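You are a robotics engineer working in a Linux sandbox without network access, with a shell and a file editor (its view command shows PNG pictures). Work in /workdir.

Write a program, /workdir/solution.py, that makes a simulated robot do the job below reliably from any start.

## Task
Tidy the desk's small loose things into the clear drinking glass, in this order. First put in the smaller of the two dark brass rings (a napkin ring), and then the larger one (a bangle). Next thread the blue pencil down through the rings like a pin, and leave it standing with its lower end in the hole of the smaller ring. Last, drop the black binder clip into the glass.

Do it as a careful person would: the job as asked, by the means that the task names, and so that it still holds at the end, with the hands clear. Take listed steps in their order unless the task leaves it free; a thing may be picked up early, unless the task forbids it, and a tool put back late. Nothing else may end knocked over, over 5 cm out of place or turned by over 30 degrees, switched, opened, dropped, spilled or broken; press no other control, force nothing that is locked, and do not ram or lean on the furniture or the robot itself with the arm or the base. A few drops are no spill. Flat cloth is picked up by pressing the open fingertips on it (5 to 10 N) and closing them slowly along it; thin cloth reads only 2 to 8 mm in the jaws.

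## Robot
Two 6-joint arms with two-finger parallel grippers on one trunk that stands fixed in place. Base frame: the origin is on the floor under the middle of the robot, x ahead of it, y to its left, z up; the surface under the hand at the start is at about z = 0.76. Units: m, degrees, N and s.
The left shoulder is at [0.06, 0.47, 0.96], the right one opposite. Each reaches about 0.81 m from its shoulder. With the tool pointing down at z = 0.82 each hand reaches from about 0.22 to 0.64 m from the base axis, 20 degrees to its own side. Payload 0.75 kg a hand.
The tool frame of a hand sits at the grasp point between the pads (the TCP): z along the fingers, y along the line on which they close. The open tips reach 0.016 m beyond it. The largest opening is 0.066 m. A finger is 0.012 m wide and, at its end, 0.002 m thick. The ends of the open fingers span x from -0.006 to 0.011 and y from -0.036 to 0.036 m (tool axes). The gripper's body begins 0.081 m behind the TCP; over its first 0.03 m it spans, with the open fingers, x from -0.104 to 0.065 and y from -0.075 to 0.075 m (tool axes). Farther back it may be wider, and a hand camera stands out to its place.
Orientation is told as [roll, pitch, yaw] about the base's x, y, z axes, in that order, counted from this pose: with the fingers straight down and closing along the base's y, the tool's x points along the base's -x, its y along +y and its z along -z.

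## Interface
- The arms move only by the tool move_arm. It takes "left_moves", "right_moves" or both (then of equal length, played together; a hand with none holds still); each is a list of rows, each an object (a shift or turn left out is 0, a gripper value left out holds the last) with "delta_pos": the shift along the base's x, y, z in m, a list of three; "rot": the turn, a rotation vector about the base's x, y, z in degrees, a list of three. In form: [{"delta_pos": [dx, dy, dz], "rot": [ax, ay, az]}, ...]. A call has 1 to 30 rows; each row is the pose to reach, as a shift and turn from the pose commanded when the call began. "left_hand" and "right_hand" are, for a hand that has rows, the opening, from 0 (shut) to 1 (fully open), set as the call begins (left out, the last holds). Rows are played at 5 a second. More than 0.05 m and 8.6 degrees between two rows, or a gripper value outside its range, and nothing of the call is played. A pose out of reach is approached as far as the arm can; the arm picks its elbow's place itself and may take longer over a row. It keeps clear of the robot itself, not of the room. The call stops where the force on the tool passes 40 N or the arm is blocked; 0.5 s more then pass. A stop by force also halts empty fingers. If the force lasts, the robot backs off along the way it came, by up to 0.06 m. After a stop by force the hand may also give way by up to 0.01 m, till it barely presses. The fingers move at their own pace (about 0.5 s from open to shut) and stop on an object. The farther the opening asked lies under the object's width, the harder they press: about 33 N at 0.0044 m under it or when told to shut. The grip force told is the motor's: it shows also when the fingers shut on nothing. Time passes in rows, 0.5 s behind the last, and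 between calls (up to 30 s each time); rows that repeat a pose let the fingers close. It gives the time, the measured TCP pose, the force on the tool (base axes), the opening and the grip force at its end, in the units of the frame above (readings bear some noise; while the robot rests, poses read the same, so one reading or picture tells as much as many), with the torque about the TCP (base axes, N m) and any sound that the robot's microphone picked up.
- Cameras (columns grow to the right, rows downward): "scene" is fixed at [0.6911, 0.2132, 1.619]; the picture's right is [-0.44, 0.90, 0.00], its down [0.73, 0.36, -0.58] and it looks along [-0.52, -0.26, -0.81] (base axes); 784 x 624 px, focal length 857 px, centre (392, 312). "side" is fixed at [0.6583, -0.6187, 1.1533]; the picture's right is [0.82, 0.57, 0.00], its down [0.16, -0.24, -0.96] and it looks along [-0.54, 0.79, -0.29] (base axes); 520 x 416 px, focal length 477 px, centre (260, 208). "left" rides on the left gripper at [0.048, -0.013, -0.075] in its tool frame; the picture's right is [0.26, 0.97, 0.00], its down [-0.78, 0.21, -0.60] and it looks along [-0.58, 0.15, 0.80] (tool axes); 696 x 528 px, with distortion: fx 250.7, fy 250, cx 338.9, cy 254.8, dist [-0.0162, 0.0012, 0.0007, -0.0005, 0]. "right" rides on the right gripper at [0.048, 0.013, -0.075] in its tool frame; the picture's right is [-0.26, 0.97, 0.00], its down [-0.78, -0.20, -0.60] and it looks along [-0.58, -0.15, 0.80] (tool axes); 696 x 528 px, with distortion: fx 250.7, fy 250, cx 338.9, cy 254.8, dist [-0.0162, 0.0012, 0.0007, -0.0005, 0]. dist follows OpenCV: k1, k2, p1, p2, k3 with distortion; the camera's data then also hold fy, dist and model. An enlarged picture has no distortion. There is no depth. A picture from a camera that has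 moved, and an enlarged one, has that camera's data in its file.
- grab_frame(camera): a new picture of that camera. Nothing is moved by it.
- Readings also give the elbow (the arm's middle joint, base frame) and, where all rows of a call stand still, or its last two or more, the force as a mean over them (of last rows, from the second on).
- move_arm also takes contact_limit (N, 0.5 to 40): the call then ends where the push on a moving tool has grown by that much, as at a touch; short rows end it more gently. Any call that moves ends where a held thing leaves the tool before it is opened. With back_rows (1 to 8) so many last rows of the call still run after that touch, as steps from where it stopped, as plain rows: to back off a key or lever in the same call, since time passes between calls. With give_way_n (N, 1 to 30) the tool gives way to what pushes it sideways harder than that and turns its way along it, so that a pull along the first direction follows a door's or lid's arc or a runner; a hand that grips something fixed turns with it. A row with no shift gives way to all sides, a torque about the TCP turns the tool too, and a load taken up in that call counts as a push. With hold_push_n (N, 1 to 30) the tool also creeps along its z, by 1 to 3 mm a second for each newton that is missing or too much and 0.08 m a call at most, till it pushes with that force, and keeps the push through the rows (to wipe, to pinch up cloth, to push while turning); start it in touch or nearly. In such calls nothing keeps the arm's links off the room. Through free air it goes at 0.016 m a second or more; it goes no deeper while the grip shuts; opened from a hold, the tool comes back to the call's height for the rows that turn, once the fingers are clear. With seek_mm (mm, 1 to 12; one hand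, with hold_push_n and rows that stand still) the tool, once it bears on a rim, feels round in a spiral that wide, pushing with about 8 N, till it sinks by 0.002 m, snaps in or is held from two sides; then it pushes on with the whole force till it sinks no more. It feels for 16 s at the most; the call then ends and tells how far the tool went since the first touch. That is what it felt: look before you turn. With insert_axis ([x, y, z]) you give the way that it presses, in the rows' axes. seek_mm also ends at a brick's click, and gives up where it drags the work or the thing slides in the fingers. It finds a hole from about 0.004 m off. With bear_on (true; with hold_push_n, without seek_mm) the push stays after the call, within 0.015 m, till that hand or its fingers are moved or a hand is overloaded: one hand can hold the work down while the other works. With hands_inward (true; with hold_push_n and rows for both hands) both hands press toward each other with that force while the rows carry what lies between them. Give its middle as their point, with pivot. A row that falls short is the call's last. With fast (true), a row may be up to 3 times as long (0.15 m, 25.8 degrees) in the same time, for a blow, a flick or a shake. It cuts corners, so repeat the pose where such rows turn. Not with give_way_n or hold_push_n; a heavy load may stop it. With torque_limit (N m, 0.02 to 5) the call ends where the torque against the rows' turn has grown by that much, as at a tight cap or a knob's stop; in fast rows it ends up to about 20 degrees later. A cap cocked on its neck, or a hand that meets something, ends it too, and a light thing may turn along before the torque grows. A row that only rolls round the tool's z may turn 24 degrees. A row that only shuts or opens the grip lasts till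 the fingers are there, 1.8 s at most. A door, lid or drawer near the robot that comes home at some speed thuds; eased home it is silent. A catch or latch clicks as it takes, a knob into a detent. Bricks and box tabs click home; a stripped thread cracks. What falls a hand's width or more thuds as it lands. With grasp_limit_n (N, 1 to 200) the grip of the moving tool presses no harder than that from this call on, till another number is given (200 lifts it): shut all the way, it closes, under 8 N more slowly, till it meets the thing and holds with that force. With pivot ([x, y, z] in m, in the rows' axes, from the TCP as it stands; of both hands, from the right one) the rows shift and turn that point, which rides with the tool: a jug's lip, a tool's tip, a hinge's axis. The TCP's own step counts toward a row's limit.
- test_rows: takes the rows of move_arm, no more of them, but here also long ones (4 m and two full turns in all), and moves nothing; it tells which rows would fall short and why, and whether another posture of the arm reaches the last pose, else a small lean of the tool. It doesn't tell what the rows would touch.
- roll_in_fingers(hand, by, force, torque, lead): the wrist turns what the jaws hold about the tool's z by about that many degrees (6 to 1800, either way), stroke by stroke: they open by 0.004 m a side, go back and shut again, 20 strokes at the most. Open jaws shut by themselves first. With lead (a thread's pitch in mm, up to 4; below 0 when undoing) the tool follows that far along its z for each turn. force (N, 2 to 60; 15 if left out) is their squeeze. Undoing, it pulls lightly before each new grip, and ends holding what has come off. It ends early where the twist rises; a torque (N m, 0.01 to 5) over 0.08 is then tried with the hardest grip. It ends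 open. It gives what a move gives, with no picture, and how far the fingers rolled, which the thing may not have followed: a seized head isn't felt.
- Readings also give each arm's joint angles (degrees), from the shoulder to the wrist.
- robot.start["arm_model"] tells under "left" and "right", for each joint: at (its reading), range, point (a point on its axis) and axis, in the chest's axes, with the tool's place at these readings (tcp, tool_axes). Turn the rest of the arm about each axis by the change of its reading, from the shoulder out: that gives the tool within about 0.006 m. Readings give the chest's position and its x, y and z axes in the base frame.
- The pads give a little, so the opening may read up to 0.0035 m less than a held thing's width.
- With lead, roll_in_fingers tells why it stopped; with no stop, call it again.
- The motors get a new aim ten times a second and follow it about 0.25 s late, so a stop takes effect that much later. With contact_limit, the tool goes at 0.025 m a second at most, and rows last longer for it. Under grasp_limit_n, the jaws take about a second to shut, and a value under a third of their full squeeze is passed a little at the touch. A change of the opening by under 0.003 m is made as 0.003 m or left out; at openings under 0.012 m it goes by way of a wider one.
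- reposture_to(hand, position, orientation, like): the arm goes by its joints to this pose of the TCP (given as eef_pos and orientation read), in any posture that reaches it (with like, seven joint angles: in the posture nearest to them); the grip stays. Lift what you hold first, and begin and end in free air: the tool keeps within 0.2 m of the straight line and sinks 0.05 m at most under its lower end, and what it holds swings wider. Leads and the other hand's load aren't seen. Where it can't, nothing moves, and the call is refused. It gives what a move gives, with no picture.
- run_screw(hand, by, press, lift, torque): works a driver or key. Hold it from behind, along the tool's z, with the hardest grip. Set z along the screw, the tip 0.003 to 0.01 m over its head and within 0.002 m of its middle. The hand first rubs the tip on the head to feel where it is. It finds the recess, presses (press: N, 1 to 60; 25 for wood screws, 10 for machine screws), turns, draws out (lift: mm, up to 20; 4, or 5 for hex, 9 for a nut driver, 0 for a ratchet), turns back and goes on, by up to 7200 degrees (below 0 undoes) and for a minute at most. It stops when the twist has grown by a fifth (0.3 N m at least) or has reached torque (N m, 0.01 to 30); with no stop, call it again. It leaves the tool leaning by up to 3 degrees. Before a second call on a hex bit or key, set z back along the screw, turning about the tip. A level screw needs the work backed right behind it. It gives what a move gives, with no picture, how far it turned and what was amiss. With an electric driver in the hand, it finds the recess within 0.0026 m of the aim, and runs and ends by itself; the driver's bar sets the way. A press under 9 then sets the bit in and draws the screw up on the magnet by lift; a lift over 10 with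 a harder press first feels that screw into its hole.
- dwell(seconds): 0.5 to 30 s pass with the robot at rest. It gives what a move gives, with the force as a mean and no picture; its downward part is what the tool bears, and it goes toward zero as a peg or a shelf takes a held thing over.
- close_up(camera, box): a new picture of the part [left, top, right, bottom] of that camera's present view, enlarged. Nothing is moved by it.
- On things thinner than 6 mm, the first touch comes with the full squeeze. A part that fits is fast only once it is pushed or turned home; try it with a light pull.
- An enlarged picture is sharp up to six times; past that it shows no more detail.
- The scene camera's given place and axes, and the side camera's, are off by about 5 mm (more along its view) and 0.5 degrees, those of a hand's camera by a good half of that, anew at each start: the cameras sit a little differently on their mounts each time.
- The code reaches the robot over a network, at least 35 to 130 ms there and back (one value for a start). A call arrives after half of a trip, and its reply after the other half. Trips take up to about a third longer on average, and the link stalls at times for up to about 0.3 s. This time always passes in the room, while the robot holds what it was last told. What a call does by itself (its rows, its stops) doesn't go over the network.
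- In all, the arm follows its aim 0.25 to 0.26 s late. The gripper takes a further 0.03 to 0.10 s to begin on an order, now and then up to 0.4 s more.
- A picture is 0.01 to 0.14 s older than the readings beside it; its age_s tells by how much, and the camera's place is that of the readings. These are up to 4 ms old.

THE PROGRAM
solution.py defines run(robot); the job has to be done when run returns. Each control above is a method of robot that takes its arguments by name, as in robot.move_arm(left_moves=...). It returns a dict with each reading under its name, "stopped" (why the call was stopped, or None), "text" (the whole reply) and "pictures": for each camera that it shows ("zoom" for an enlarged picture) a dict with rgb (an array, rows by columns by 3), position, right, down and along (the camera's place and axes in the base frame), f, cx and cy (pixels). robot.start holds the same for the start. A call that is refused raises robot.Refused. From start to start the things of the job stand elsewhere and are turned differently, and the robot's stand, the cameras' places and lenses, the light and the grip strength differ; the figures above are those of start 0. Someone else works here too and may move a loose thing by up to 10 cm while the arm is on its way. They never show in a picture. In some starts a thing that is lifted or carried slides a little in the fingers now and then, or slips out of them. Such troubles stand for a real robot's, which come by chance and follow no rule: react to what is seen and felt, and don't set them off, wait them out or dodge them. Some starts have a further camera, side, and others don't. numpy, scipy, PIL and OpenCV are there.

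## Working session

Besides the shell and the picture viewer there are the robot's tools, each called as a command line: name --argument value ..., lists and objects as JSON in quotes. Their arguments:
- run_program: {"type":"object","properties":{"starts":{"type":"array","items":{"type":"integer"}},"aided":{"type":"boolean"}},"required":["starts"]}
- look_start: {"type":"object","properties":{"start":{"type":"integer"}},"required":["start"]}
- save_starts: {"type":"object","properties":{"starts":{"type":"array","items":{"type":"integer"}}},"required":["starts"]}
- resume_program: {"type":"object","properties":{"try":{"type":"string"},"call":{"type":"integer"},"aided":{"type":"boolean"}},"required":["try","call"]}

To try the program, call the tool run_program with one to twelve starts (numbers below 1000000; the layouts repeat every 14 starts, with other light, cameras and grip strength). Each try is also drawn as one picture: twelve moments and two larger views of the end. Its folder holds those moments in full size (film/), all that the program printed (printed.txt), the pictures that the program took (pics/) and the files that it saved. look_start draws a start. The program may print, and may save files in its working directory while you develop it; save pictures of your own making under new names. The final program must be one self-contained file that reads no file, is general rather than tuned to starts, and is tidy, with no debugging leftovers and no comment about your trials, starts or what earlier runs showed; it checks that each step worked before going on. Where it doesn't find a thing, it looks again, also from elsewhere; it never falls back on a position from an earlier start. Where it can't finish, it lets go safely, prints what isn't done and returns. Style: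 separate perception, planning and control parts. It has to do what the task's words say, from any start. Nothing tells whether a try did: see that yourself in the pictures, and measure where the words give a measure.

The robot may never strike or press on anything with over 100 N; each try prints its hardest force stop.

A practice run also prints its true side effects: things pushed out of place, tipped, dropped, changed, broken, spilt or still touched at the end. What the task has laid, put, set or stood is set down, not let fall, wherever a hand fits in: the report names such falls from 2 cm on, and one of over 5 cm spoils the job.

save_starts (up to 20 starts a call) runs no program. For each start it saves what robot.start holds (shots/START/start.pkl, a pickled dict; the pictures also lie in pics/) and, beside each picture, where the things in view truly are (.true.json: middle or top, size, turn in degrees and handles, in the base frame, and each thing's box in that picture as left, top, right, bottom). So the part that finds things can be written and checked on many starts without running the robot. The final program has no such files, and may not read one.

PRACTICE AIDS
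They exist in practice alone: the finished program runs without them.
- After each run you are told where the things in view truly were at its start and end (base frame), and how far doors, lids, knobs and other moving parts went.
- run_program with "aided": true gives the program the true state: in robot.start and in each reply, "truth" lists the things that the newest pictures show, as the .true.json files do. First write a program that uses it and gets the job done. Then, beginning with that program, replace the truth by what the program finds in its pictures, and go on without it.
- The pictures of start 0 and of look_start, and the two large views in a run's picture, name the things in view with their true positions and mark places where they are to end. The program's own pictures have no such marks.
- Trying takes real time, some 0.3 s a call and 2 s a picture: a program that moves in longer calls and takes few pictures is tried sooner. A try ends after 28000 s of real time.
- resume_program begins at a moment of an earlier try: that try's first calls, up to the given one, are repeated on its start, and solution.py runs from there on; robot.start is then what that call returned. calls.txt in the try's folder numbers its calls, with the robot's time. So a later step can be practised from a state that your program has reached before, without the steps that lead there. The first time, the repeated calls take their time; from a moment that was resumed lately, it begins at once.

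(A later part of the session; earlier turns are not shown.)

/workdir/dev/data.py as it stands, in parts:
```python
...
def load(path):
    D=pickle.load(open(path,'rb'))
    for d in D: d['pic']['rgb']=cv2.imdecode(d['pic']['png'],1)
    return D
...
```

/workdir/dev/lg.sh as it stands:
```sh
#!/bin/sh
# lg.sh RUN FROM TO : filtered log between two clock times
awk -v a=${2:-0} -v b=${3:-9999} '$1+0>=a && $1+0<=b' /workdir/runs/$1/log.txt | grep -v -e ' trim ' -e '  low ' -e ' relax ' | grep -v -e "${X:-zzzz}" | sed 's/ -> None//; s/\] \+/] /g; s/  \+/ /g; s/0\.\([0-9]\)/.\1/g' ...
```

```bash
cd /workdir; X=' pic ' dev/lg.sh 023_start4 105 | grep -v TEXT | cut -c1-200; grep TEXT runs/023_start*/log.txt | cut -c1-250 | head
```

```text
 105.9 TRUE brass bangle [.327, .097, .885] 32.0 29
 105.9 glass [right <bangle [.3257 .0985 .8868] [-.08 -.48 .88] s.00>] -> .0022 
 111.4 grip [.0260] | [.3259 .1215 .8729] gap .0260 F [3. 3. 5.]
 114.5 TRUE brass bangle [.33, .101, .835] 39.0 33
 114.5 align .49 shift [.3 .7 3.3] tilt [-1.5 -.7 0. ] grain .33
 123.2 travel [right [ .3 -.42 1.06] yaw 0 p 0] | [ .3021 -.4197 1.0643] gap .0260 F [10. 3. 5.]
 123.2 align .53 shift [1.7 2.4 5.6] tilt [ .5 .3 -0. ] grain .25
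 123.2 fit_ring [<bangle [.3256 .1017 .847 ] [0. 0. 1.] s.00> [[0] [0] arr(11,)] arr(17,)] -> <bangle [.3244 .1025 .8326] [-.09 -.57 .82] s.63> 
 123.2 attempt [bangle] 
 123.2 glance [] -> {'pencil', 'binder clip', 'glass'} 
 123.2 pick [pencil] -> Pick(left G(pencil p-30 r180 b.14) yaw -6 c4.5 relay None) 
 13.7 travel [left [.4256 .1607 .872 ] yaw 354 p -30 .0280] | [.4171 .159 .8547] gap .0281 F [ 5. -3. 5.]
 13.7 thing [left pencil] -> <pencil [.2425 .1746 .764 ] [-1. .08 0. ] s.60> 
 131.9 thing [left pencil] -> <pencil [.2286 .1744 .764 ] [-1. .08 0. ] s.46> 
 133.1 thing [left pencil] -> <pencil [.2309 .1728 .764 ] [-1. .07 0. ] s.52> 
 142.1 touch_down [left [.3808 .1626 .7767] yaw 356 p -30] | [.3796 .163 .7864] gap .0273 F [-14. 10. 13.]
 143.3 grip [.0000] | [.3802 .1593 .7862] gap .0061 F [-13. 7. 11.]
 144.5 release [left G(pencil p-30 r180 b.14)] -> Pose([.326 .102 .9228] yaw 30 p 55 c1.4) 
 152.5 travel [left [.326 .102 1.0578] yaw 30 p 55] | [.3242 .0977 1.0634] gap .0060 F [ 2. -7. 7.]
 152.5 viewpoint [right] -> Pose([ .4095 -.0244 .9859] yaw 120 p 44 c4.5) 
 158.4 travel [right [ .4095 -.0244 .9859] yaw 120 p 44 .0660] | [ .4073 -.0235 .9655] gap .0658 F [-17. -13. -2.]
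 158.4 TRUE pencil [.328, .083, 1.007] -114.0 87
 158.4 align .43 shift [-1. 1.7 5.4] tilt [-.3 -.8 0. ] grain .80
 158.4 align .56 shift [1. 1.8 4. ] tilt [ 1.1 0. -0. ] grain .44
 158.4 fit_upright_pencil [<pencil [.3264 .0986 .9106] [-.05 -.04 -1. ] s.00> .0150] -> <pencil [.3237 .0799 .9143] [-.05 -.05 -1. ] s2.00> 
 162.3 TRUE pencil [.346, .104, .964] -178.0 85
 162.3 align .45 shift [-.2 .6 5.6] tilt [-0. -.5 0. ] grain .65
 162.3 align .55 shift [.6 1.6 2.6] tilt [.5 .5 0. ] grain .37
 162.3 fit_upright_pencil [<pencil [.3353 .1052 .8713] [-.12 -0. -.99] s2.00> .0040] -> <pencil [.3342 .106 .8707] [-.13 -0. -.99] s2.00> 
 167.0 TRUE pencil [.339, .101, .91] -176.0 84
 167.0 align .43 shift [.2 0. 6.4] tilt [-0. -1.1 0. ] grain .64
 167.0 align .54 shift [1.7 2.3 5. ] tilt [1.1 .3 0. ] grain .37
 167.0 fit_upright_pencil [<pencil [.3274 .1046 .818 ] [-.13 -0. -.99] s2.00> .0040] -> <pencil [.3254 .1029 .8175] [-.13 0. -.99] s2.00> 
 17.1 TRUE pencil [.339, .104, .883] -173.0 84
 17.1 align .42 shift [-.2 .8 5.8] tilt [-0. -.8 0. ] grain .64
 17.1 TRUE pencil [.338, .104, .883] -173.0 84
 17.1 align .52 shift [1.1 2. 3.9] tilt [.5 .5 0. ] grain .37
 17.1 fit_upright_pencil [<pencil [.3252 .1053 .7916] [-.12 -0. -.99] s2.00> .0040] -> <pencil [.3237 .1049 .7918] [-.13 -0. -.99] s2.00> 
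 172.4 TRUE pencil [.337, .102, .86] -173.0 84
 172.4 align .43 shift [-.3 .8 5.8] tilt [ 0. -.8 0. ] grain .65
 172.4 align .51 shift [.8 1.8 2.8] tilt [ .5 .8 -0. ] grain .37
 172.4 fit_upright_pencil [<pencil [.3227 .1041 .7689] [-.13 -0. -.99] s2.00> .0040] -> <pencil [.3214 .1033 .7705] [-.14 -.01 -.99] s2.00> 
 174.6 grip [.0280] | [.3367 .1173 .9152] gap .0279 F [ 2. -5. 4.]
 18.1 travel [left [.3 .42 1.06] yaw 0 p 0] | [.3025 .4181 1.0731] gap .0279 F [13. -2. 6.]
 18.1 TRUE napkin ring [.327, .101, .778] -178.0 0
 18.1 TRUE pencil [.357, .094, .848] 176.0 67
 18.1 align .40 shift [.7 .2 6.6] tilt [ 0. -1.7 -0. ] grain .53
 18.1 align .48 shift [1.5 2.1 3.8] tilt [-.3 -.5 -0. ] grain .32
 18.1 fit_upright_pencil [<pencil [.3224 .1045 .7648] [-0. -0. -1.] s.00> .0150] -> <pencil [.311 .1027 .77 ] [-.48 .1 -.87] s2.00> 
 18.1 attempt [pencil] 
 186.8 travel [right [ .3 -.42 1.06] yaw 0 p 0] | [ .2962 -.4208 1.0658] gap .0658 F [11. 2. 4.]
 186.8 glance [] -> {'binder clip', 'glass'} 
 186.8 pick [binder clip] -> Pick(right G(binder p-30 r0 b.001) yaw -89 c6.3 relay None) 
 196.7 travel [right [ .471 -.054 .872] yaw 271 p -30 .0500] | [ .4614 -.057 .8528] gap .0499 F [-13. -11. 2.]
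 196.7 thing [right binder clip] -> <binder [.4713 .0114 .766 ] [-.02 -1. 0. ] s.58> 
 198.2 thing [right binder clip] -> <binder [.4716 .0108 .766 ] [-.02 -1. 0. ] s.52> 
 209.2 touch_down [right [.4715 .0027 .7767] yaw 269 p -30] | [.4716 .002 .7787] gap .0499 F [10. 11. -0.]
 21.9 grip [.0000] | [.4714 .0016 .7785] gap .0310 F [4. 4. 0.]
 212.2 release [right G(binder p-30 r0 b.001)] -> Pose([.32 .0942 .8663] yaw 60 p 30 c5.5) 
 221.8 travel [right [.3052 .0663 .9619] yaw 60 p 30] | [.303 .0684 .9659] gap .0310 F [2. 2. 6.]
 221.8 TRUE binder clip [.31, .077, .968] -29.0 61
 221.8 glass [right <binder [.3053 .0733 .9536] [.26 .42 .87] s.00>] -> .0044 
 223.2 TRUE binder clip [.323, .095, .927] -3.0 60
 223.2 glass [right <binder [.3183 .0905 .9124] [.25 .44 .86] s.00>] -> .0051 
 227.0 TRUE binder clip [.327, .102, .895] -31.0 60
 227.0 glass [right <binder [.3233 .0976 .8797] [.25 .44 .86] s.00>] -> .0013 
 233.8 grip [.0390] | [.3199 .0928 .8649] gap .0390 F [-2. -8. 2.]
 236.5 TRUE brass bangle [.33, .101, .834] 39.0 33
 236.5 TRUE pencil [.357, .094, .848] 175.0 64
 236.5 TRUE binder clip [.329, .106, .84] -69.0 74
 236.5 align .45 shift [-1.5 .1 1.4] tilt [-.7 -.3 0. ] grain .30
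 242.3 travel [right [ .3 -.42 1.06] yaw 0 p 0] | [ .3 -.4233 1.0723] gap .0390 F [11. 3. 4.]
 242.3 align .45 shift [3.3 5.5 3.2] tilt [-.3 -.7 -0. ] grain .25
 242.3 attempt [binder clip] 
 242.3 END [<glass [.3269 .1004 .8525] [0. 0. 1.] s.68> <napkin [.3237 .1032 .7763] [.04 .02 1. ] s.69> <bangle [.3257 .1012 .8381] [-.09 -.57 .82] s.63> <pencil [.3123 .
runs/023_start0/log.txt:   0.0 TEXT ["left joints allow a turn about the tool's z of: [220.0, -120.0]"]
runs/023_start0/log.txt:   1.3 TEXT ["right joints allow a turn about the tool's z of: [120.0, -220.0]"]
runs/023_start0/log.txt:   2.9 TEXT ["left joints allow a turn about the tool's z of: [200.0, -140.0]"]
runs/023_start0/log.txt:   5.3 TEXT ["right joints allow a turn about the tool's z of: [140.0, -200.0]"]
runs/023_start0/log.txt:   7.4 TEXT ["left joints allow a turn about the tool's z of: [180.0, -160.0]"]
runs/023_start0/log.txt:  23.8 TEXT ["right joints allow a turn about the tool's z of: [170.0, -180.0]"]
runs/023_start0/log.txt:  27.9 TEXT ["right joints allow a turn about the tool's z of: [270.0, -70.0]"]
runs/023_start0/log.txt:  35.4 TEXT ["right joints allow a turn about the tool's z of: [290.0, -50.0]"]
runs/023_start0/log.txt:  51.5 TEXT ["right joints allow a turn about the tool's z of: [170.0, -170.0]"]
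runs/023_start0/log.txt:  58.2 TEXT ["right joints allow a turn about the tool's z of: [100.0, -250.0]"]
```

View /workdir/runs/023_start4/film.png

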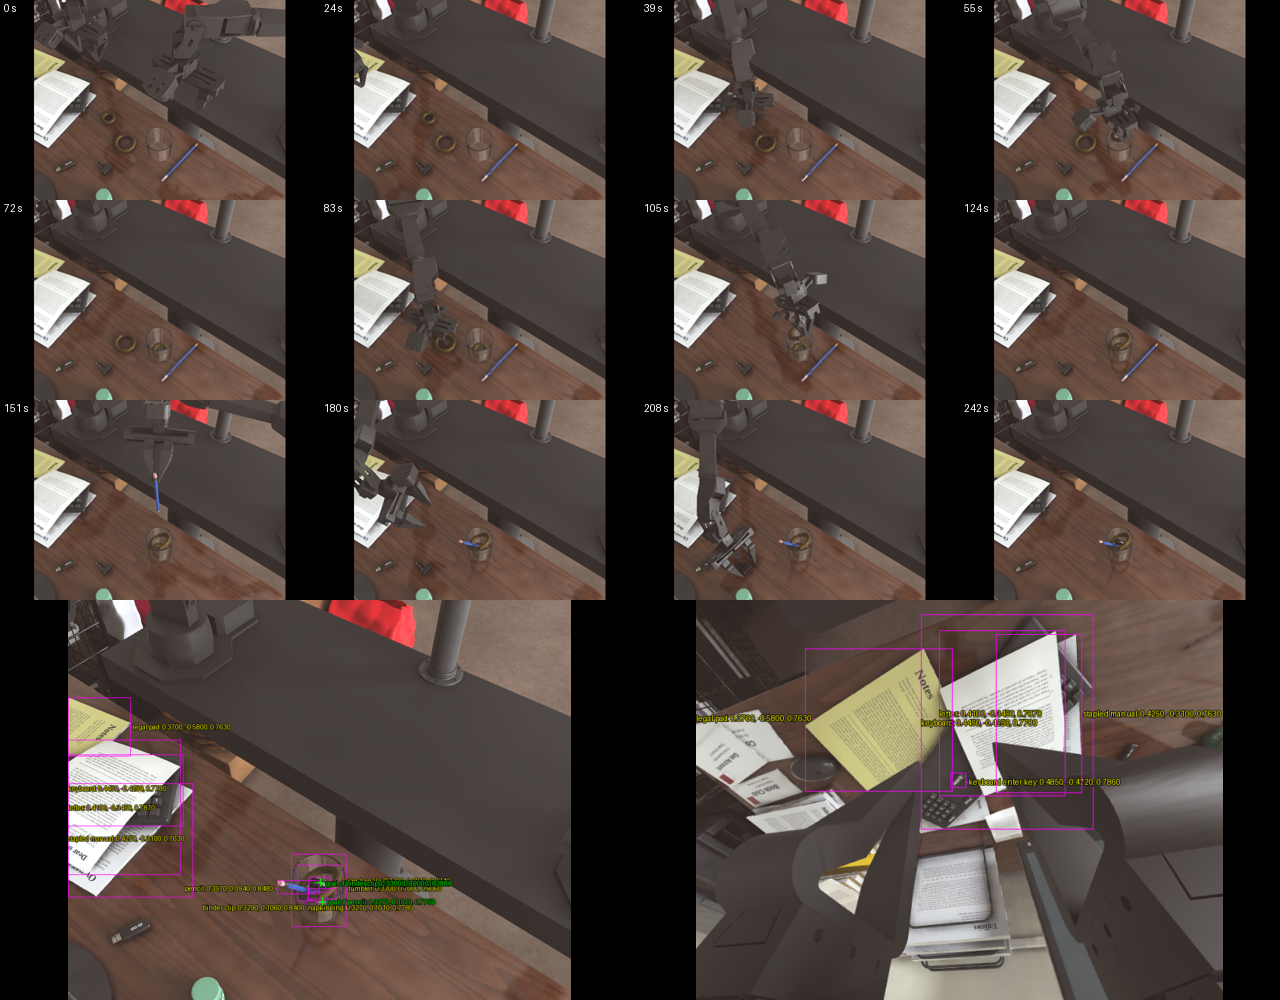

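```bash
cd /workdir; sed -i 's/; s\/0\\.\\(\[0-9\]\\)\/.\\1\/g//' dev/lg.sh; sed -i "s/grep -v -e ' trim '/grep -v -e 'joints allow' -e ' trim '/" dev/lg.sh; cat dev/lg.sh; ls runs/023_start4/pics | grep -v json | tr '\n' ' '; ls runs/023_start4/pics | grep true | head -3; ls runs/023_start4/film;  grep ' pic ' runs/023_start4/log.txt | tr -s ' ' | tr '\n' ';'
```

```text
#!/bin/sh
# lg.sh RUN FROM TO : filtered log between two clock times
awk -v a=${2:-0} -v b=${3:-9999} '$1+0>=a && $1+0<=b' /workdir/runs/$1/log.txt | grep -v -e 'joints allow' -e ' trim ' -e '  low ' -e ' relax ' | grep -v -e "${X:-zzzz}" | sed 's/ -> None//; s/\] \+/] /g; s/  \+/ /g' | cut -c1-${W:-170}
000_left.png 000_right.png 000_scene.png 000_side.png 003_scene.png 004_left.png 005_right.png 008_scene.png 009_left.png 010_right.png 014_scene.png 016_right.png 019_right.png 037_right.png 039_right.png 045_right.png 057_zoom.png 060_zoom.png 061_scene.png 064_right.png 066_right.png 086_right.png 088_right.png 094_right.png 103_zoom.png 107_zoom.png 108_scene.png 111_left.png 113_left.png 115_left.png 133_zoom.png 134_zoom.png 138_zoom.png 139_zoom.png 143_zoom.png 144_zoom.png 148_zoom.png 149_zoom.png 151_zoom.png 152_zoom.png 157_zoom.png 158_zoom.png 160_scene.png 162_right.png 165_right.png 184_right.png 186_right.png 191_right.png 202_zoom.png 204_zoom.png 00_0s.png
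01_24s.png
02_39s.png
03_55s.png
04_72s.png
05_83s.png
06_105s.png
07_124s.png
08_151s.png
09_180s.png
10_208s.png
11_242s.png
 27.8 pic 0 scene call 13; 32.5 pic 1 right call 15; 33.9 pic 2 right call 17; 50.1 pic 3 right call 32; 51.3 pic 4 right call 34; 55.2 pic 5 right call 39; 66.6 pic 6 right call 49; 72.2 pic 7 scene call 51; 72.2 pic 8 scene call 52; 78.0 pic 9 right call 54; 79.4 pic 10 right call 56; 100.5 pic 11 right call 73; 101.8 pic 12 right call 75; 105.9 pic 13 right call 80; 114.5 pic 14 right call 88; 123.2 pic 15 scene call 91; 123.2 pic 16 scene call 92; 130.7 pic 17 left call 94; 131.9 pic 18 left call 96; 133.1 pic 19 left call 98; 158.4 pic 20 right call 114; 158.4 pic 21 scene call 115; 162.3 pic 22 right call 118; 162.3 pic 23 scene call 119; 167.0 pic 24 right call 123; 167.0 pic 25 scene call 124; 170.1 pic 26 right call 127; 170.1 pic 27 scene call 128; 172.4 pic 28 right call 130; 172.4 pic 29 scene call 131; 180.1 pic 30 right call 135; 180.1 pic 31 scene call 136; 186.8 pic 32 scene call 138; 196.7 pic 33 right call 140; 198.2 pic 34 right call 142; 221.8 pic 35 right call 159; 223.2 pic 36 right call 161; 227.0 pic 37 right call 166; 236.5 pic 38 right call 176; 242.3 pic 39 scene call 178;
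```

```bash
cd /workdir; cat > dev/pm.py <<'E'
import sys,cv2,numpy as np,glob
run=sys.argv[1]; ims=[]
for n in sys.argv[2:]:
    f=(glob.glob(f'/workdir/runs/{run}/pics/{int(n):03d}_*.png') if n.isdigit() else glob.glob(f'/workdir/runs/{run}/film/*_{n}.png'))[0]
    im=cv2.imread(f); im=cv2.resize(np.clip(im*1.3,0,255).astype(np.uint8),(480,368),interpolation=cv2.INTER_AREA); cv2.putText(im,f.split('/')[-1],(5,20),0,0.6,(255,255,0),2); ims.append(im)
while len(ims)%3 and len(ims)>3: ims.append(ims[0]*0)
cv2.imwrite('/workdir/v/a.png',np.vstack([np.hstack(ims[i:i+3]) for i in range(0,len(ims),3)]))
E
python dev/pm.py 023_start4 94 111 113 115 162 184
```

```text
(no output)
```

View /workdir/v/a.png

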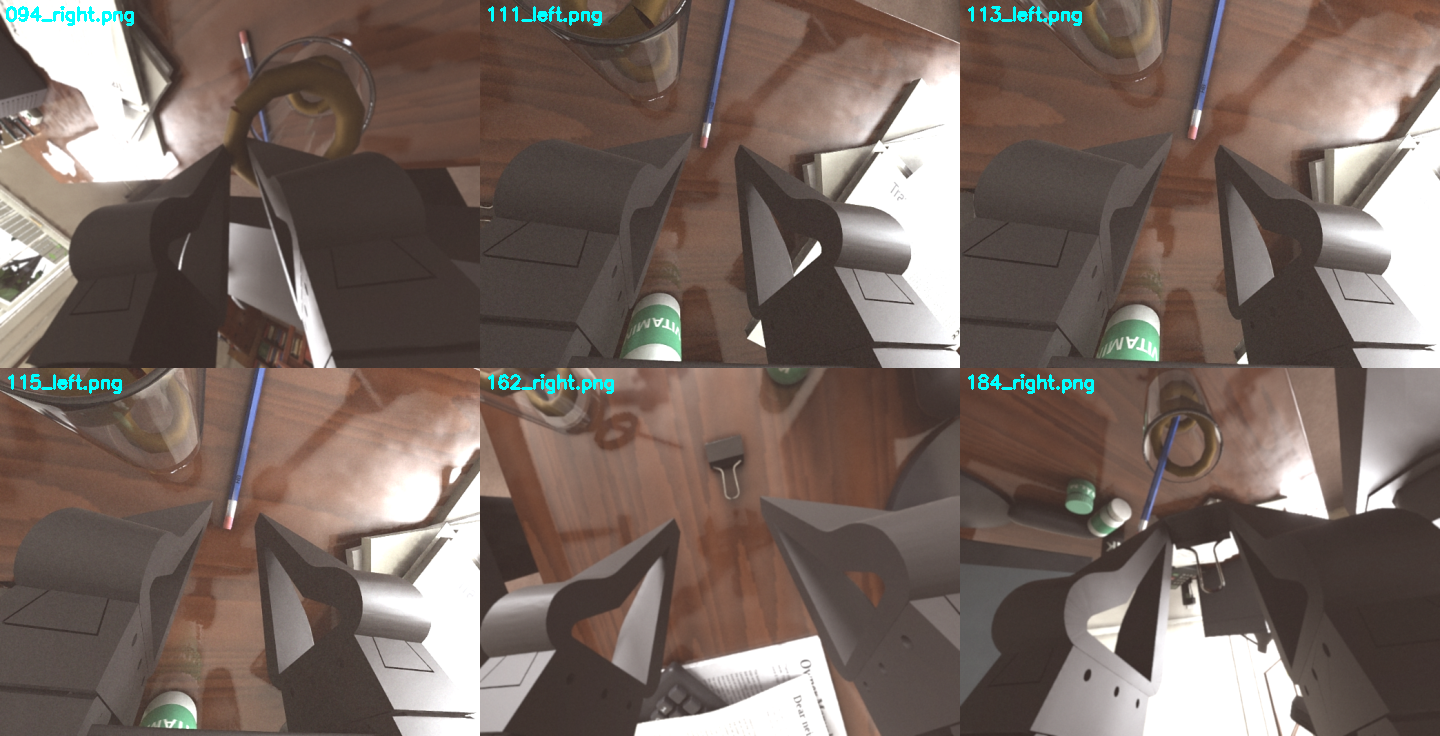

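```bash
cd /workdir; python - <<'E'
import cv2,numpy as np
d='/workdir/runs/023_start4/pics/'
ims=[cv2.imread(d+f) for f in ('009_left.png','184_right.png','191_right.png','037_right.png')]
ims=[np.clip(i*1.5,0,255).astype(np.uint8) for i in ims]
cv2.imwrite('v/a.png',np.vstack([np.hstack(ims[:2]),np.hstack(ims[2:])]))
E
cat runs/023_start4/printed.txt | head; python - <<'E'
import json,glob
T={}
for f in glob.glob('/workdir/shots/*/pics/*.true.json'):
    s=int(f.split('/')[3])
    for t in json.load(open(f))['things']:
        if s in (3,4,6,8,9,10): T.setdefault(t['name'],set()).add((tuple(t['centre']),tuple(t.get('size',())))) 
for k,v in T.items():
    if k not in('napkin ring','brass bangle','tumbler','pencil','binder clip'): print(k,list(v)[:4])
E
```

```text
lid [((0.54, 0.07, 0.799), (0.038, 0.038, 0.014)), ((0.575, 0.13, 0.844), (0.044, 0.044, 0.014)), ((0.67, 0.19, 0.879), (0.049, 0.049, 0.014))]
letter [((0.41, -0.345, 0.787), ()), ((0.55, 0.42, 0.803), ())]
stapled manual [((0.425, -0.31, 0.763), (0.2, 0.25, 0.006))]
monitor [((0.7, -0.115, 0.975), (0.51, 0.2, 0.43))]
usb stick [((0.54, -0.1, 0.764), (0.058, 0.018, 0.009))]
vitamin bottle [((0.575, 0.13, 0.804), (0.048, 0.048, 0.088))]
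balm jar [((0.54, 0.07, 0.781), (0.04, 0.04, 0.043))]
keyboard [((0.445, -0.425, 0.778), (0.45, 0.16, 0.024))]
file folder [((0.51, 0.426, 0.781), (0.298, 0.232, 0.009)), ((0.55, 0.402, 0.798), (0.298, 0.232, 0.009))]
monitor power key [((0.661, -0.342, 0.863), ())]
ink bottle [((0.67, 0.19, 0.821), (0.054, 0.054, 0.123))]
stapled report [((0.5, 0.42, 0.773), (0.216, 0.279, 0.008)), ((0.54, 0.42, 0.79), (0.216, 0.279, 0.008))]
glasses case [((0.65, 0.07, 0.78), (0.159, 0.064, 0.04))]
```

View /workdir/v/a.png

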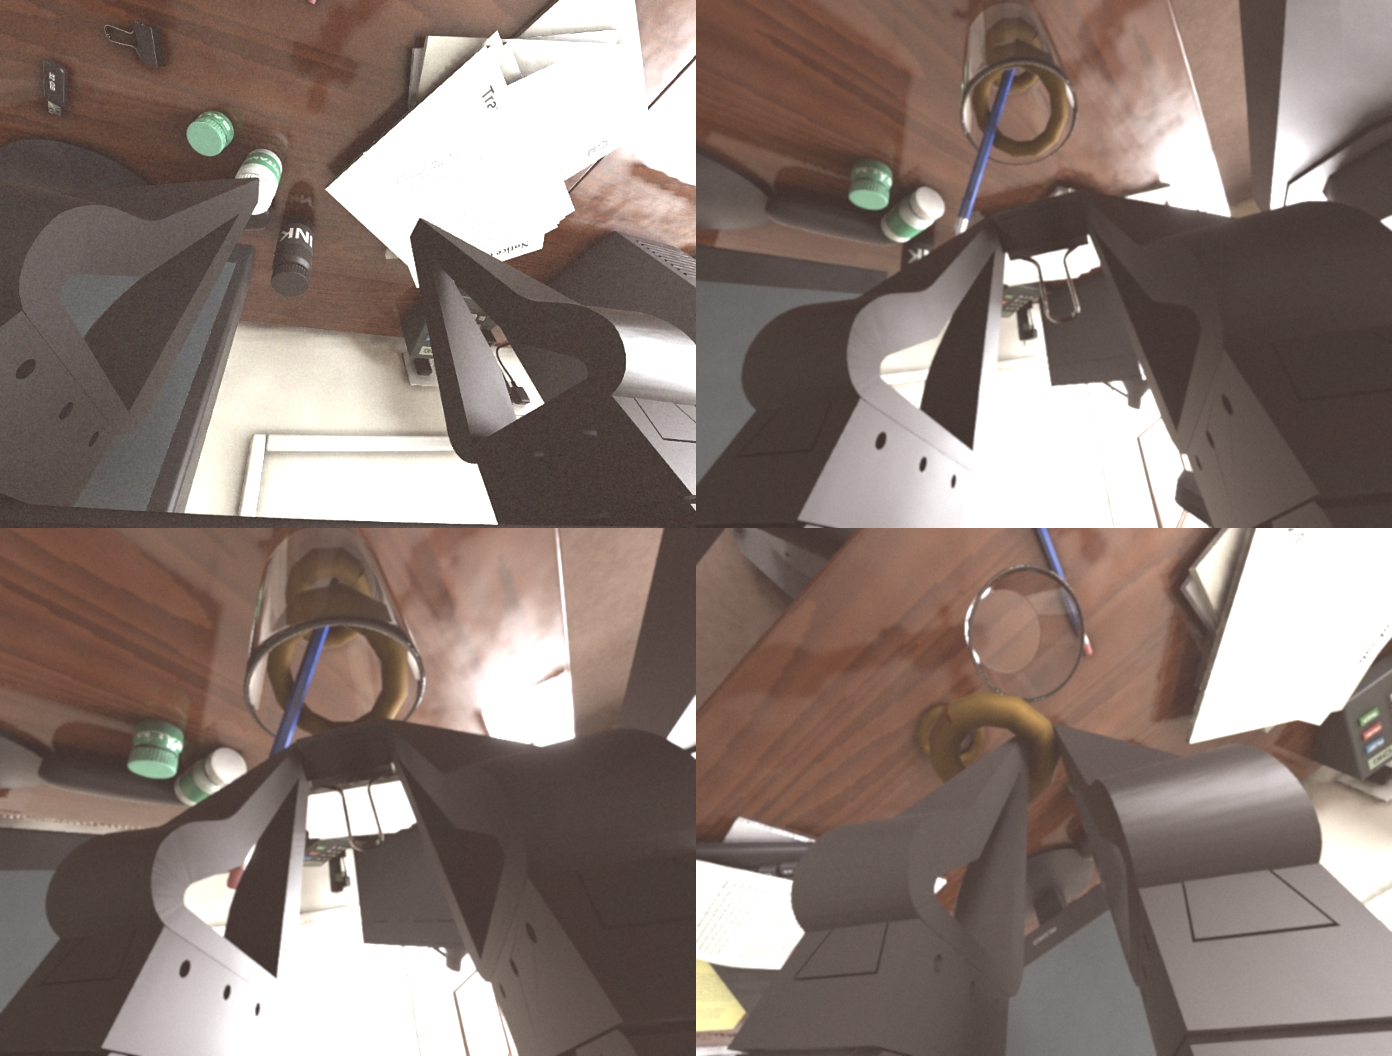

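```bash
cd /workdir; for s in 5 6; do echo == $s; grep -v 'joints allow' runs/023_start$s/log.txt | grep -B5 -A2 STOPPED | sed 's/  \+/ /g' | cut -c1-165; done
```

```text
== 5
 211.8 low [ 0.5285 -0.0656 0.7919] F [19. 20. 0.] lag [-0.19 0.41 -3.46 0.12 2.2 -0.39] slack [ 0.2 -0. 1. -0. -1. 0.7]
 211.8 trim [[ 0.5307 -0.0651 0.7982]] -> None | [ 0.5285 -0.0656 0.7919] gap 0.0497 F [19. 20. 0.]
 211.8 touch_down [right [ 0.5307 -0.0651 0.7784] yaw 355 p 10] -> None | [ 0.5285 -0.0656 0.7919] gap 0.0497 F [19. 20. 0.]
 213.0 grip [0.0000] -> None | [ 0.5286 -0.066 0.7918] gap 0.0307 F [-2. -2. 0.]
 214.6 release [right G(binder p10 r180 b0.001)] -> Pose([0.4053 0.0084 0.8709] yaw 180 p -40 c8.3) 
 214.6 STOPPED call 161 stopped in row 10 (right hand): the force on the tool passed its limit at 40 N (the readings are from after the stop); the commanded pose is 
 217.2 travel !! Blocked stopped in row 10 (right hand): the force on the tool passed its limit at 40 N (the readings are from after the stop); the commanded pose is
 217.2 attempt !! Blocked stopped in row 10 (right hand): the force on the tool passed its limit at 40 N (the readings are from after the stop); the commanded pose i
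 217.2 STOPPED call 162 stopped in row 4 (right hand): the force on the tool passed its limit at 40 N (the readings are from after the stop); the commanded pose is n
 218.5 travel !! Blocked stopped in row 4 (right hand): the force on the tool passed its limit at 40 N (the readings are from after the stop); the commanded pose is 
 218.5 set_down !! Blocked stopped in row 4 (right hand): the force on the tool passed its limit at 40 N (the readings are from after the stop); the commanded pose i
 218.5 attempt !! Blocked stopped in row 4 (right hand): the force on the tool passed its limit at 40 N (the readings are from after the stop); the commanded pose is
 218.5 STOPPED call 163 stopped in row 4 (right hand): the force on the tool passed its limit at 40 N (the readings are from after the stop); the commanded pose is n
 219.8 travel !! Blocked stopped in row 4 (right hand): the force on the tool passed its limit at 40 N (the readings are from after the stop); the commanded pose is 
 219.8 set_down !! Blocked stopped in row 4 (right hand): the force on the tool passed its limit at 40 N (the readings are from after the stop); the commanded pose i
== 6
 174.2 TRUE tumbler [0.329, 0.084, 0.806] -97.0 0
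 174.2 TRUE brass bangle [0.329, 0.085, 0.818] -31.0 79
 174.2 pic 26 scene call 129
 174.2 align 0.50 shift [-6.9 -3. -1.9] tilt [-0.5 -0.3 -0. ] grain 0.36
 174.2 fit_upright_pencil [<pencil [0.3365 0.078 0.8467] [ 0.04 0.04 -1. ] s2.00> 0.0040] -> <pencil [0.3376 0.0848 0.8463] [ 0.04 0.08 -1. ] s1.00> 
 176.5 STOPPED call 131 stopped in row 1 (left hand): the force on the tool passed its limit at 40 N (the readings are from after the stop); the commanded pose is no
 177.4 trim !! Blocked stopped in row 1 (left hand): the force on the tool passed its limit at 40 N (the readings are from after the stop); the commanded pose is now
 177.4 attempt !! Blocked stopped in row 1 (left hand): the force on the tool passed its limit at 40 N (the readings are from after the stop); the commanded pose is 
```

```bash
cd /workdir; dev/lg.sh 023_start6 120 | cut -c1-185 | head -75
```

```text
 127.6 travel [right [ 0.3 -0.42 1.06] yaw 0 p 0] | [ 0.3024 -0.4168 1.0617] gap 0.0260 F [11. 3. 4.]
 127.6 pic 15 scene call 92
 127.6 align 0.54 shift [-7.1 -3.2 -1.8] tilt [-0.3 -0.5 0. ] grain 0.25
 127.6 fit_ring [<bangle [0.3318 0.0824 0.8474] [0. 0. 1.] s0.00> [[0] [0] arr(11,)] arr(17,)] -> <bangle [0.3322 0.0852 0.8218] [-0.3 -0.95 0.12] s0.43> 
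 127.6 attempt [bangle] 
 127.6 pic 16 scene call 93
 127.6 glance [] -> {'binder clip', 'glass', 'pencil'} 
 127.6 pick [pencil] -> Pick(left G(pencil p-10 r0 b0.14) yaw -82 c4.9 relay None) 
 133.8 travel [left [0.24 0.2586 0.8859] yaw 278 p -10 0.0280] | [0.2346 0.2634 0.8818] gap 0.0280 F [ 1. -2. 7.]
 133.8 pic 17 left call 95
 133.8 thing [left pencil] -> <pencil [0.2537 0.1372 0.764 ] [ 0.1 -1. -0. ] s0.84> 
 135.2 pic 18 left call 97
 135.2 thing [left pencil] -> <pencil [0.2525 0.1341 0.764 ] [ 0.09 -1. -0. ] s0.80> 
 146.0 touch_down [left [0.2405 0.2686 0.7775] yaw 275 p -10] | [0.2396 0.2697 0.7803] gap 0.0280 F [ 6. -9. -7.]
 147.6 grip [0.0000] | [0.2396 0.27 0.7803] gap 0.0060 F [ 4. -4. -1.]
 148.9 release [left G(pencil p-10 r0 b0.14)] -> Pose([0.3315 0.0841 0.9077] yaw 100 p -95 c2.2) 
 158.7 travel [left [0.3315 0.0841 1.0432] yaw 100 p -95] | [0.3234 0.0779 1.0217] gap 0.0055 F [ 1. -0. 5.]
 158.7 viewpoint [right] -> Pose([ 0.3478 -0.0239 0.9637] yaw 90 p 44 c2.8) 
 163.4 travel [right [ 0.3478 -0.0239 0.9637] yaw 90 p 44 0.0660] | [ 0.3387 -0.0221 0.9487] gap 0.0659 F [ -8. -11. 1.]
 163.4 TRUE pencil [0.348, 0.077, 0.988] 91.0 79
 163.4 pic 19 right call 115
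 163.4 align 0.36 shift [-4.1 0.4 -1.9] tilt [-0.8 0.3 0. ] grain 0.90
 163.4 pic 20 scene call 116
 163.4 align 0.46 shift [-7.1 -3.2 -1.8] tilt [-0. -0.5 0. ] grain 0.41
 163.4 fit_upright_pencil [<pencil [0.313 0.09 0.8855] [-0.09 0.18 -0.98] s0.00> 0.0150] -> <pencil [0.35 0.0926 0.8991] [-0.03 0.19 -0.98] s2.00> 
 167.5 TRUE pencil [0.335, 0.076, 0.964] 67.0 85
 167.5 pic 21 right call 120
 167.5 align 0.38 shift [-4.1 -0.6 -0.9] tilt [-0.3 -0.3 0. ] grain 0.67
 167.5 TRUE pencil [0.336, 0.076, 0.964] 67.0 85
 167.5 pic 22 scene call 121
 167.5 align 0.52 shift [-5.1 -3.7 1.9] tilt [-0.5 -0.5 -0. ] grain 0.36
 167.5 fit_upright_pencil [<pencil [0.3363 0.0808 0.8744] [-0. 0.07 -1. ] s2.00> 0.0040] -> <pencil [0.3402 0.0822 0.8734] [ 0.02 0.08 -1. ] s2.00> 
 171.4 TRUE pencil [0.33, 0.075, 0.964] 70.0 85
 171.4 pic 23 right call 125
 171.4 align 0.38 shift [-4. -0.4 -0.7] tilt [ 0. -0. -0.] grain 0.67
 171.4 pic 24 scene call 126
 171.4 align 0.51 shift [-7.1 -3.2 -1.8] tilt [-0.3 -0.5 0. ] grain 0.36
 171.4 fit_upright_pencil [<pencil [0.3343 0.0823 0.8738] [ 0.02 0.08 -1. ] s2.00> 0.0040] -> <pencil [0.3351 0.0823 0.873 ] [ 0.02 0.09 -1. ] s2.00> 
 174.2 TRUE brass bangle [0.329, 0.085, 0.818] -30.0 79
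 174.2 TRUE pencil [0.33, 0.078, 0.938] 66.0 84
 174.2 pic 25 right call 128
 174.2 align 0.33 shift [-4.2 0.4 -1.2] tilt [-0.3 -0. -0. ] grain 0.67
 174.2 TRUE tumbler [0.329, 0.084, 0.806] -97.0 0
 174.2 TRUE brass bangle [0.329, 0.085, 0.818] -31.0 79
 174.2 pic 26 scene call 129
 174.2 align 0.50 shift [-6.9 -3. -1.9] tilt [-0.5 -0.3 -0. ] grain 0.36
 174.2 fit_upright_pencil [<pencil [0.3365 0.078 0.8467] [ 0.04 0.04 -1. ] s2.00> 0.0040] -> <pencil [0.3376 0.0848 0.8463] [ 0.04 0.08 -1. ] s1.00> 
 176.5 STOPPED call 131 stopped in row 1 (left hand): the force on the tool passed its limit at 40 N (the readings are from after the stop); the commanded pose is now the
 177.4 attempt !! Blocked stopped in row 1 (left hand): the force on the tool passed its limit at 40 N (the readings are from after the stop); the commanded pose is now t
 189.1 travel [left [0.2725 0.277 0.8175] yaw 300 p -10] | [0.2691 0.2806 0.8228] gap 0.0055 F [ 3. -3. 6.]
 198.1 touch_down [left [0.2725 0.277 0.7775] yaw 300 p -10] | [0.273 0.276 0.7879] gap 0.0055 F [-3. 4. -3.]
 199.3 grip [0.0280] | [0.273 0.2757 0.788 ] gap 0.0284 F [-0. 1. -2.]
 200.7 set_down [Pose([0.2725 0.277 0.7775] yaw 300 p -10 c2.3)] 
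 204.0 travel [left [0.3 0.42 1.06] yaw 0 p 0] | [0.3073 0.4178 1.0615] gap 0.0284 F [ 2. -1. -8.]
 208.8 travel [right [ 0.3 -0.42 1.06] yaw 0 p 0] | [ 0.3039 -0.4195 1.0688] gap 0.0659 F [12. 4. 4.]
 208.8 TRUE brass bangle [0.329, 0.085, 0.817] -32.0 78
 208.8 TRUE pencil [0.296, 0.249, 0.764] -58.0 0
 208.8 pic 27 scene call 148
 208.8 glance [] -> {'binder clip', 'glass', 'pencil'} 
 208.8 pick [pencil] -> Pick(left G(pencil p-10 r0 b0.14) yaw -60 c4.0 relay None) 
 213.9 travel [left [0.282 0.2604 0.8859] yaw 300 p -10 0.0280] | [0.276 0.2662 0.8853] gap 0.0284 F [ 1. -0. 6.]
 213.9 pic 28 left call 150
 213.9 thing [left pencil] -> <pencil [0.3406 0.1655 0.764 ] [ 0.5 -0.86 -0. ] s0.85> 
 215.3 pic 29 left call 152
 215.3 thing [left pencil] -> <pencil [0.3404 0.1628 0.764 ] [ 0.5 -0.87 -0. ] s0.83> 
 225.0 touch_down [left [0.273 0.2799 0.7775] yaw 300 p -10] | [0.2727 0.2798 0.7804] gap 0.0284 F [-4. 4. -4.]
 226.2 grip [0.0000] | [0.2728 0.2797 0.7806] gap 0.0060 F [ 1. 1. -0.]
 227.5 release [left G(pencil p-10 r0 b0.14)] -> Pose([0.3315 0.0841 0.9077] yaw 100 p -95 c2.2) 
 236.8 travel [left [0.3315 0.0841 1.0432] yaw 100 p -95] | [0.3347 0.0849 1.0276] gap 0.0055 F [ 1. -1. 4.]
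 236.8 viewpoint [right] -> Pose([ 0.3478 -0.0039 0.9805] yaw 90 p 34 c2.8) 
 241.5 travel [right [ 0.3478 -0.0039 0.9805] yaw 90 p 34 0.0660] | [ 0.3386 -0.0035 0.9654] gap 0.0659 F [ -9. -13. 0.]
 241.5 TRUE pencil [0.363, 0.082, 0.993] 67.0 83
 241.5 pic 30 right call 169
 241.5 align 0.32 shift [-2.1 -5.5 1.3] tilt [-0.3 -0. -0. ] grain 0.91
 241.5 TRUE pencil [0.363, 0.082, 0.993] 68.0 83
```

```bash
cd /workdir; dev/lg.sh 023_start6 95 128| cut -c1-185; dev/lg.sh 023_start6 241 | cut -c1-185 | head -40; python dev/rec.py 023_start6 12 13 14 15 25 26
```

```text
 96.9 touch_down [right [ 0.4579 -0.0872 0.7784] yaw 160 p 0] | [ 0.4587 -0.0868 0.7816] gap 0.0364 F [6. 6. 1.]
 98.1 grip [0.0000] | [ 0.4588 -0.0866 0.781 ] gap 0.0120 F [ 5. 4. -0.]
 99.3 release [right G(bangle p0 r90 b0.029)] -> Pose([0.3318 0.1009 0.8782] yaw 180 p -0 c0.2) 
 102.2 travel [right [0.3123 0.0214 0.951 ] yaw 180 p -0] | [0.3153 0.0179 0.9532] gap 0.0120 F [12. 18. -0.]
 102.2 TRUE brass bangle [0.317, 0.002, 0.929] -50.0 29
 102.2 pic 11 right call 71
 102.2 glass [right <bangle [ 0.3177 -0.0019 0.9292] [-0.01 -0.49 0.87] s0.00>] -> 0.0043 
 103.4 TRUE brass bangle [0.311, 0.022, 0.899] -49.0 30
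 103.4 pic 12 right call 73
 103.4 glass [right <bangle [0.3114 0.0176 0.8993] [-0.01 -0.5 0.87] s0.00>] -> 0.0016 
 107.5 TRUE brass bangle [0.33, 0.083, 0.882] -50.0 29
 107.5 pic 13 right call 78
 107.5 glass [right <bangle [0.3309 0.0791 0.881 ] [ 0.02 -0.49 0.87] s0.00>] -> 0.0022 
 115.4 grip [0.0260] | [0.3318 0.1027 0.8764] gap 0.0260 F [-13. -20. 0.]
 118.5 TRUE napkin ring [0.332, 0.088, 0.778] -143.0 0
 118.5 TRUE tumbler [0.329, 0.083, 0.806] -97.0 0
 118.5 TRUE brass bangle [0.329, 0.084, 0.824] -27.0 82
 118.5 pic 14 right call 89
 118.5 align 0.51 shift [-0.2 -2.1 0.6] tilt [-0.8 -0.1 -0. ] grain 0.33
 127.6 travel [right [ 0.3 -0.42 1.06] yaw 0 p 0] | [ 0.3024 -0.4168 1.0617] gap 0.0260 F [11. 3. 4.]
 127.6 pic 15 scene call 92
 127.6 align 0.54 shift [-7.1 -3.2 -1.8] tilt [-0.3 -0.5 0. ] grain 0.25
 127.6 fit_ring [<bangle [0.3318 0.0824 0.8474] [0. 0. 1.] s0.00> [[0] [0] arr(11,)] arr(17,)] -> <bangle [0.3322 0.0852 0.8218] [-0.3 -0.95 0.12] s0.43> 
 127.6 attempt [bangle] 
 127.6 pic 16 scene call 93
 127.6 glance [] -> {'binder clip', 'glass', 'pencil'} 
 127.6 pick [pencil] -> Pick(left G(pencil p-10 r0 b0.14) yaw -82 c4.9 relay None) 
 241.5 travel [right [ 0.3478 -0.0039 0.9805] yaw 90 p 34 0.0660] | [ 0.3386 -0.0035 0.9654] gap 0.0659 F [ -9. -13. 0.]
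 241.5 TRUE pencil [0.363, 0.082, 0.993] 67.0 83
 241.5 pic 30 right call 169
 241.5 align 0.32 shift [-2.1 -5.5 1.3] tilt [-0.3 -0. -0. ] grain 0.91
 241.5 TRUE pencil [0.363, 0.082, 0.993] 68.0 83
 241.5 pic 31 scene call 170
 241.5 align 0.35 shift [-6.3 -3. -0.5] tilt [-0.5 -0.3 -0. ] grain 0.41
 241.5 viewpoint [right []] -> Pose([0.3478 0.01 0.9425] yaw 90 p 44 c0.6) 
 243.9 travel [right [0.3478 0.01 0.9425] yaw 90 p 44 0.0660] | [0.3462 0.0091 0.9416] gap 0.0659 F [0. 1. 7.]
 243.9 TRUE pencil [0.362, 0.082, 0.993] 68.0 83
 243.9 pic 32 right call 172
 243.9 align 0.25 shift [-3. -2.9 -0.3] tilt [-0. -0.5 0. ] grain 0.80
 243.9 viewpoint [right []] -> Pose([0.2821 0.0101 0.9805] yaw 45 p 34 c6.7) 
 247.4 travel [right [0.2821 0.0101 0.9805] yaw 45 p 34 0.0660] | [0.2783 0.0132 0.9809] gap 0.0659 F [ 4. 10. -4.]
 247.4 TRUE pencil [0.362, 0.082, 0.992] 69.0 83
 247.4 pic 33 right call 174
 247.4 align 0.29 shift [-2. -5.3 3.4] tilt [ 0.5 -0. -0. ] grain 0.82
 247.4 viewpoint [right []] -> Pose([ 0.3988 -0.0017 0.9637] yaw 120 p 44 c11.4) 
 252.4 travel [right [ 0.3988 -0.0017 0.9637] yaw 120 p 44 0.0660] | [ 0.3953 -0.0041 0.9549] gap 0.0659 F [2. 1. 6.]
 252.4 TRUE pencil [0.362, 0.082, 0.991] 70.0 83
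 252.4 pic 34 right call 176
 252.4 align 0.33 shift [-2.8 -0.7 -0.5] tilt [-0. -0.5 -0. ] grain 0.88
 252.4 fit_upright_pencil [<pencil [0.3298 0.0929 0.8886] [-0.06 0.15 -0.99] s0.00> 0.0150] -> <pencil [0.3551 0.0922 0.8816] [-0.05 0.1 -0.99] s1.00> 
 252.4 attempt !! Trouble the pencil is not to be seen over the glass
 263.3 travel [left [0.2725 0.277 0.8175] yaw 300 p -10] | [0.2687 0.2804 0.8253] gap 0.0055 F [ 2. -2. 6.]
 270.3 touch_down [left [0.2725 0.277 0.7775] yaw 300 p -10] | [0.2721 0.2774 0.783 ] gap 0.0055 F [-5. 4. -4.]
 271.6 grip [0.0280] | [0.272 0.2772 0.7831] gap 0.0284 F [-3. 2. -2.]
 273.0 set_down [Pose([0.2725 0.277 0.7775] yaw 300 p -10 c2.8)] 
 276.2 travel [left [0.3 0.42 1.06] yaw 0 p 0] | [0.3076 0.4185 1.0627] gap 0.0284 F [ 1. -1. -8.]
 281.9 travel [right [ 0.3 -0.42 1.06] yaw 0 p 0] | [ 0.3005 -0.4188 1.0707] gap 0.0659 F [11. 4. 4.]
 281.9 TRUE pencil [0.298, 0.248, 0.764] -57.0 0
 281.9 pic 35 scene call 191
 281.9 glance [] -> {'binder clip', 'glass', 'pencil'} 
 281.9 pick [pencil] -> Pick(left G(pencil p0 r0 b0.14) yaw -60 c6.1 relay None) 
 286.6 travel [left [0.2712 0.2791 0.8872] yaw 300 p 0 0.0280] | [0.2665 0.2845 0.887 ] gap 0.0284 F [ 2. -1. 7.]
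 286.6 pic 36 left call 193
 286.6 thing [left pencil] -> <pencil [0.342 0.163 0.764] [ 0.51 -0.86 -0. ] s0.83> 
 288.2 pic 37 left call 195
 288.2 thing [left pencil] -> <pencil [0.3422 0.1586 0.764 ] [ 0.51 -0.86 -0. ] s0.79> 
 298.0 touch_down [left [0.2723 0.277 0.7772] yaw 301 p 0] | [0.272 0.2771 0.7815] gap 0.0284 F [-3. 2. -4.]
```

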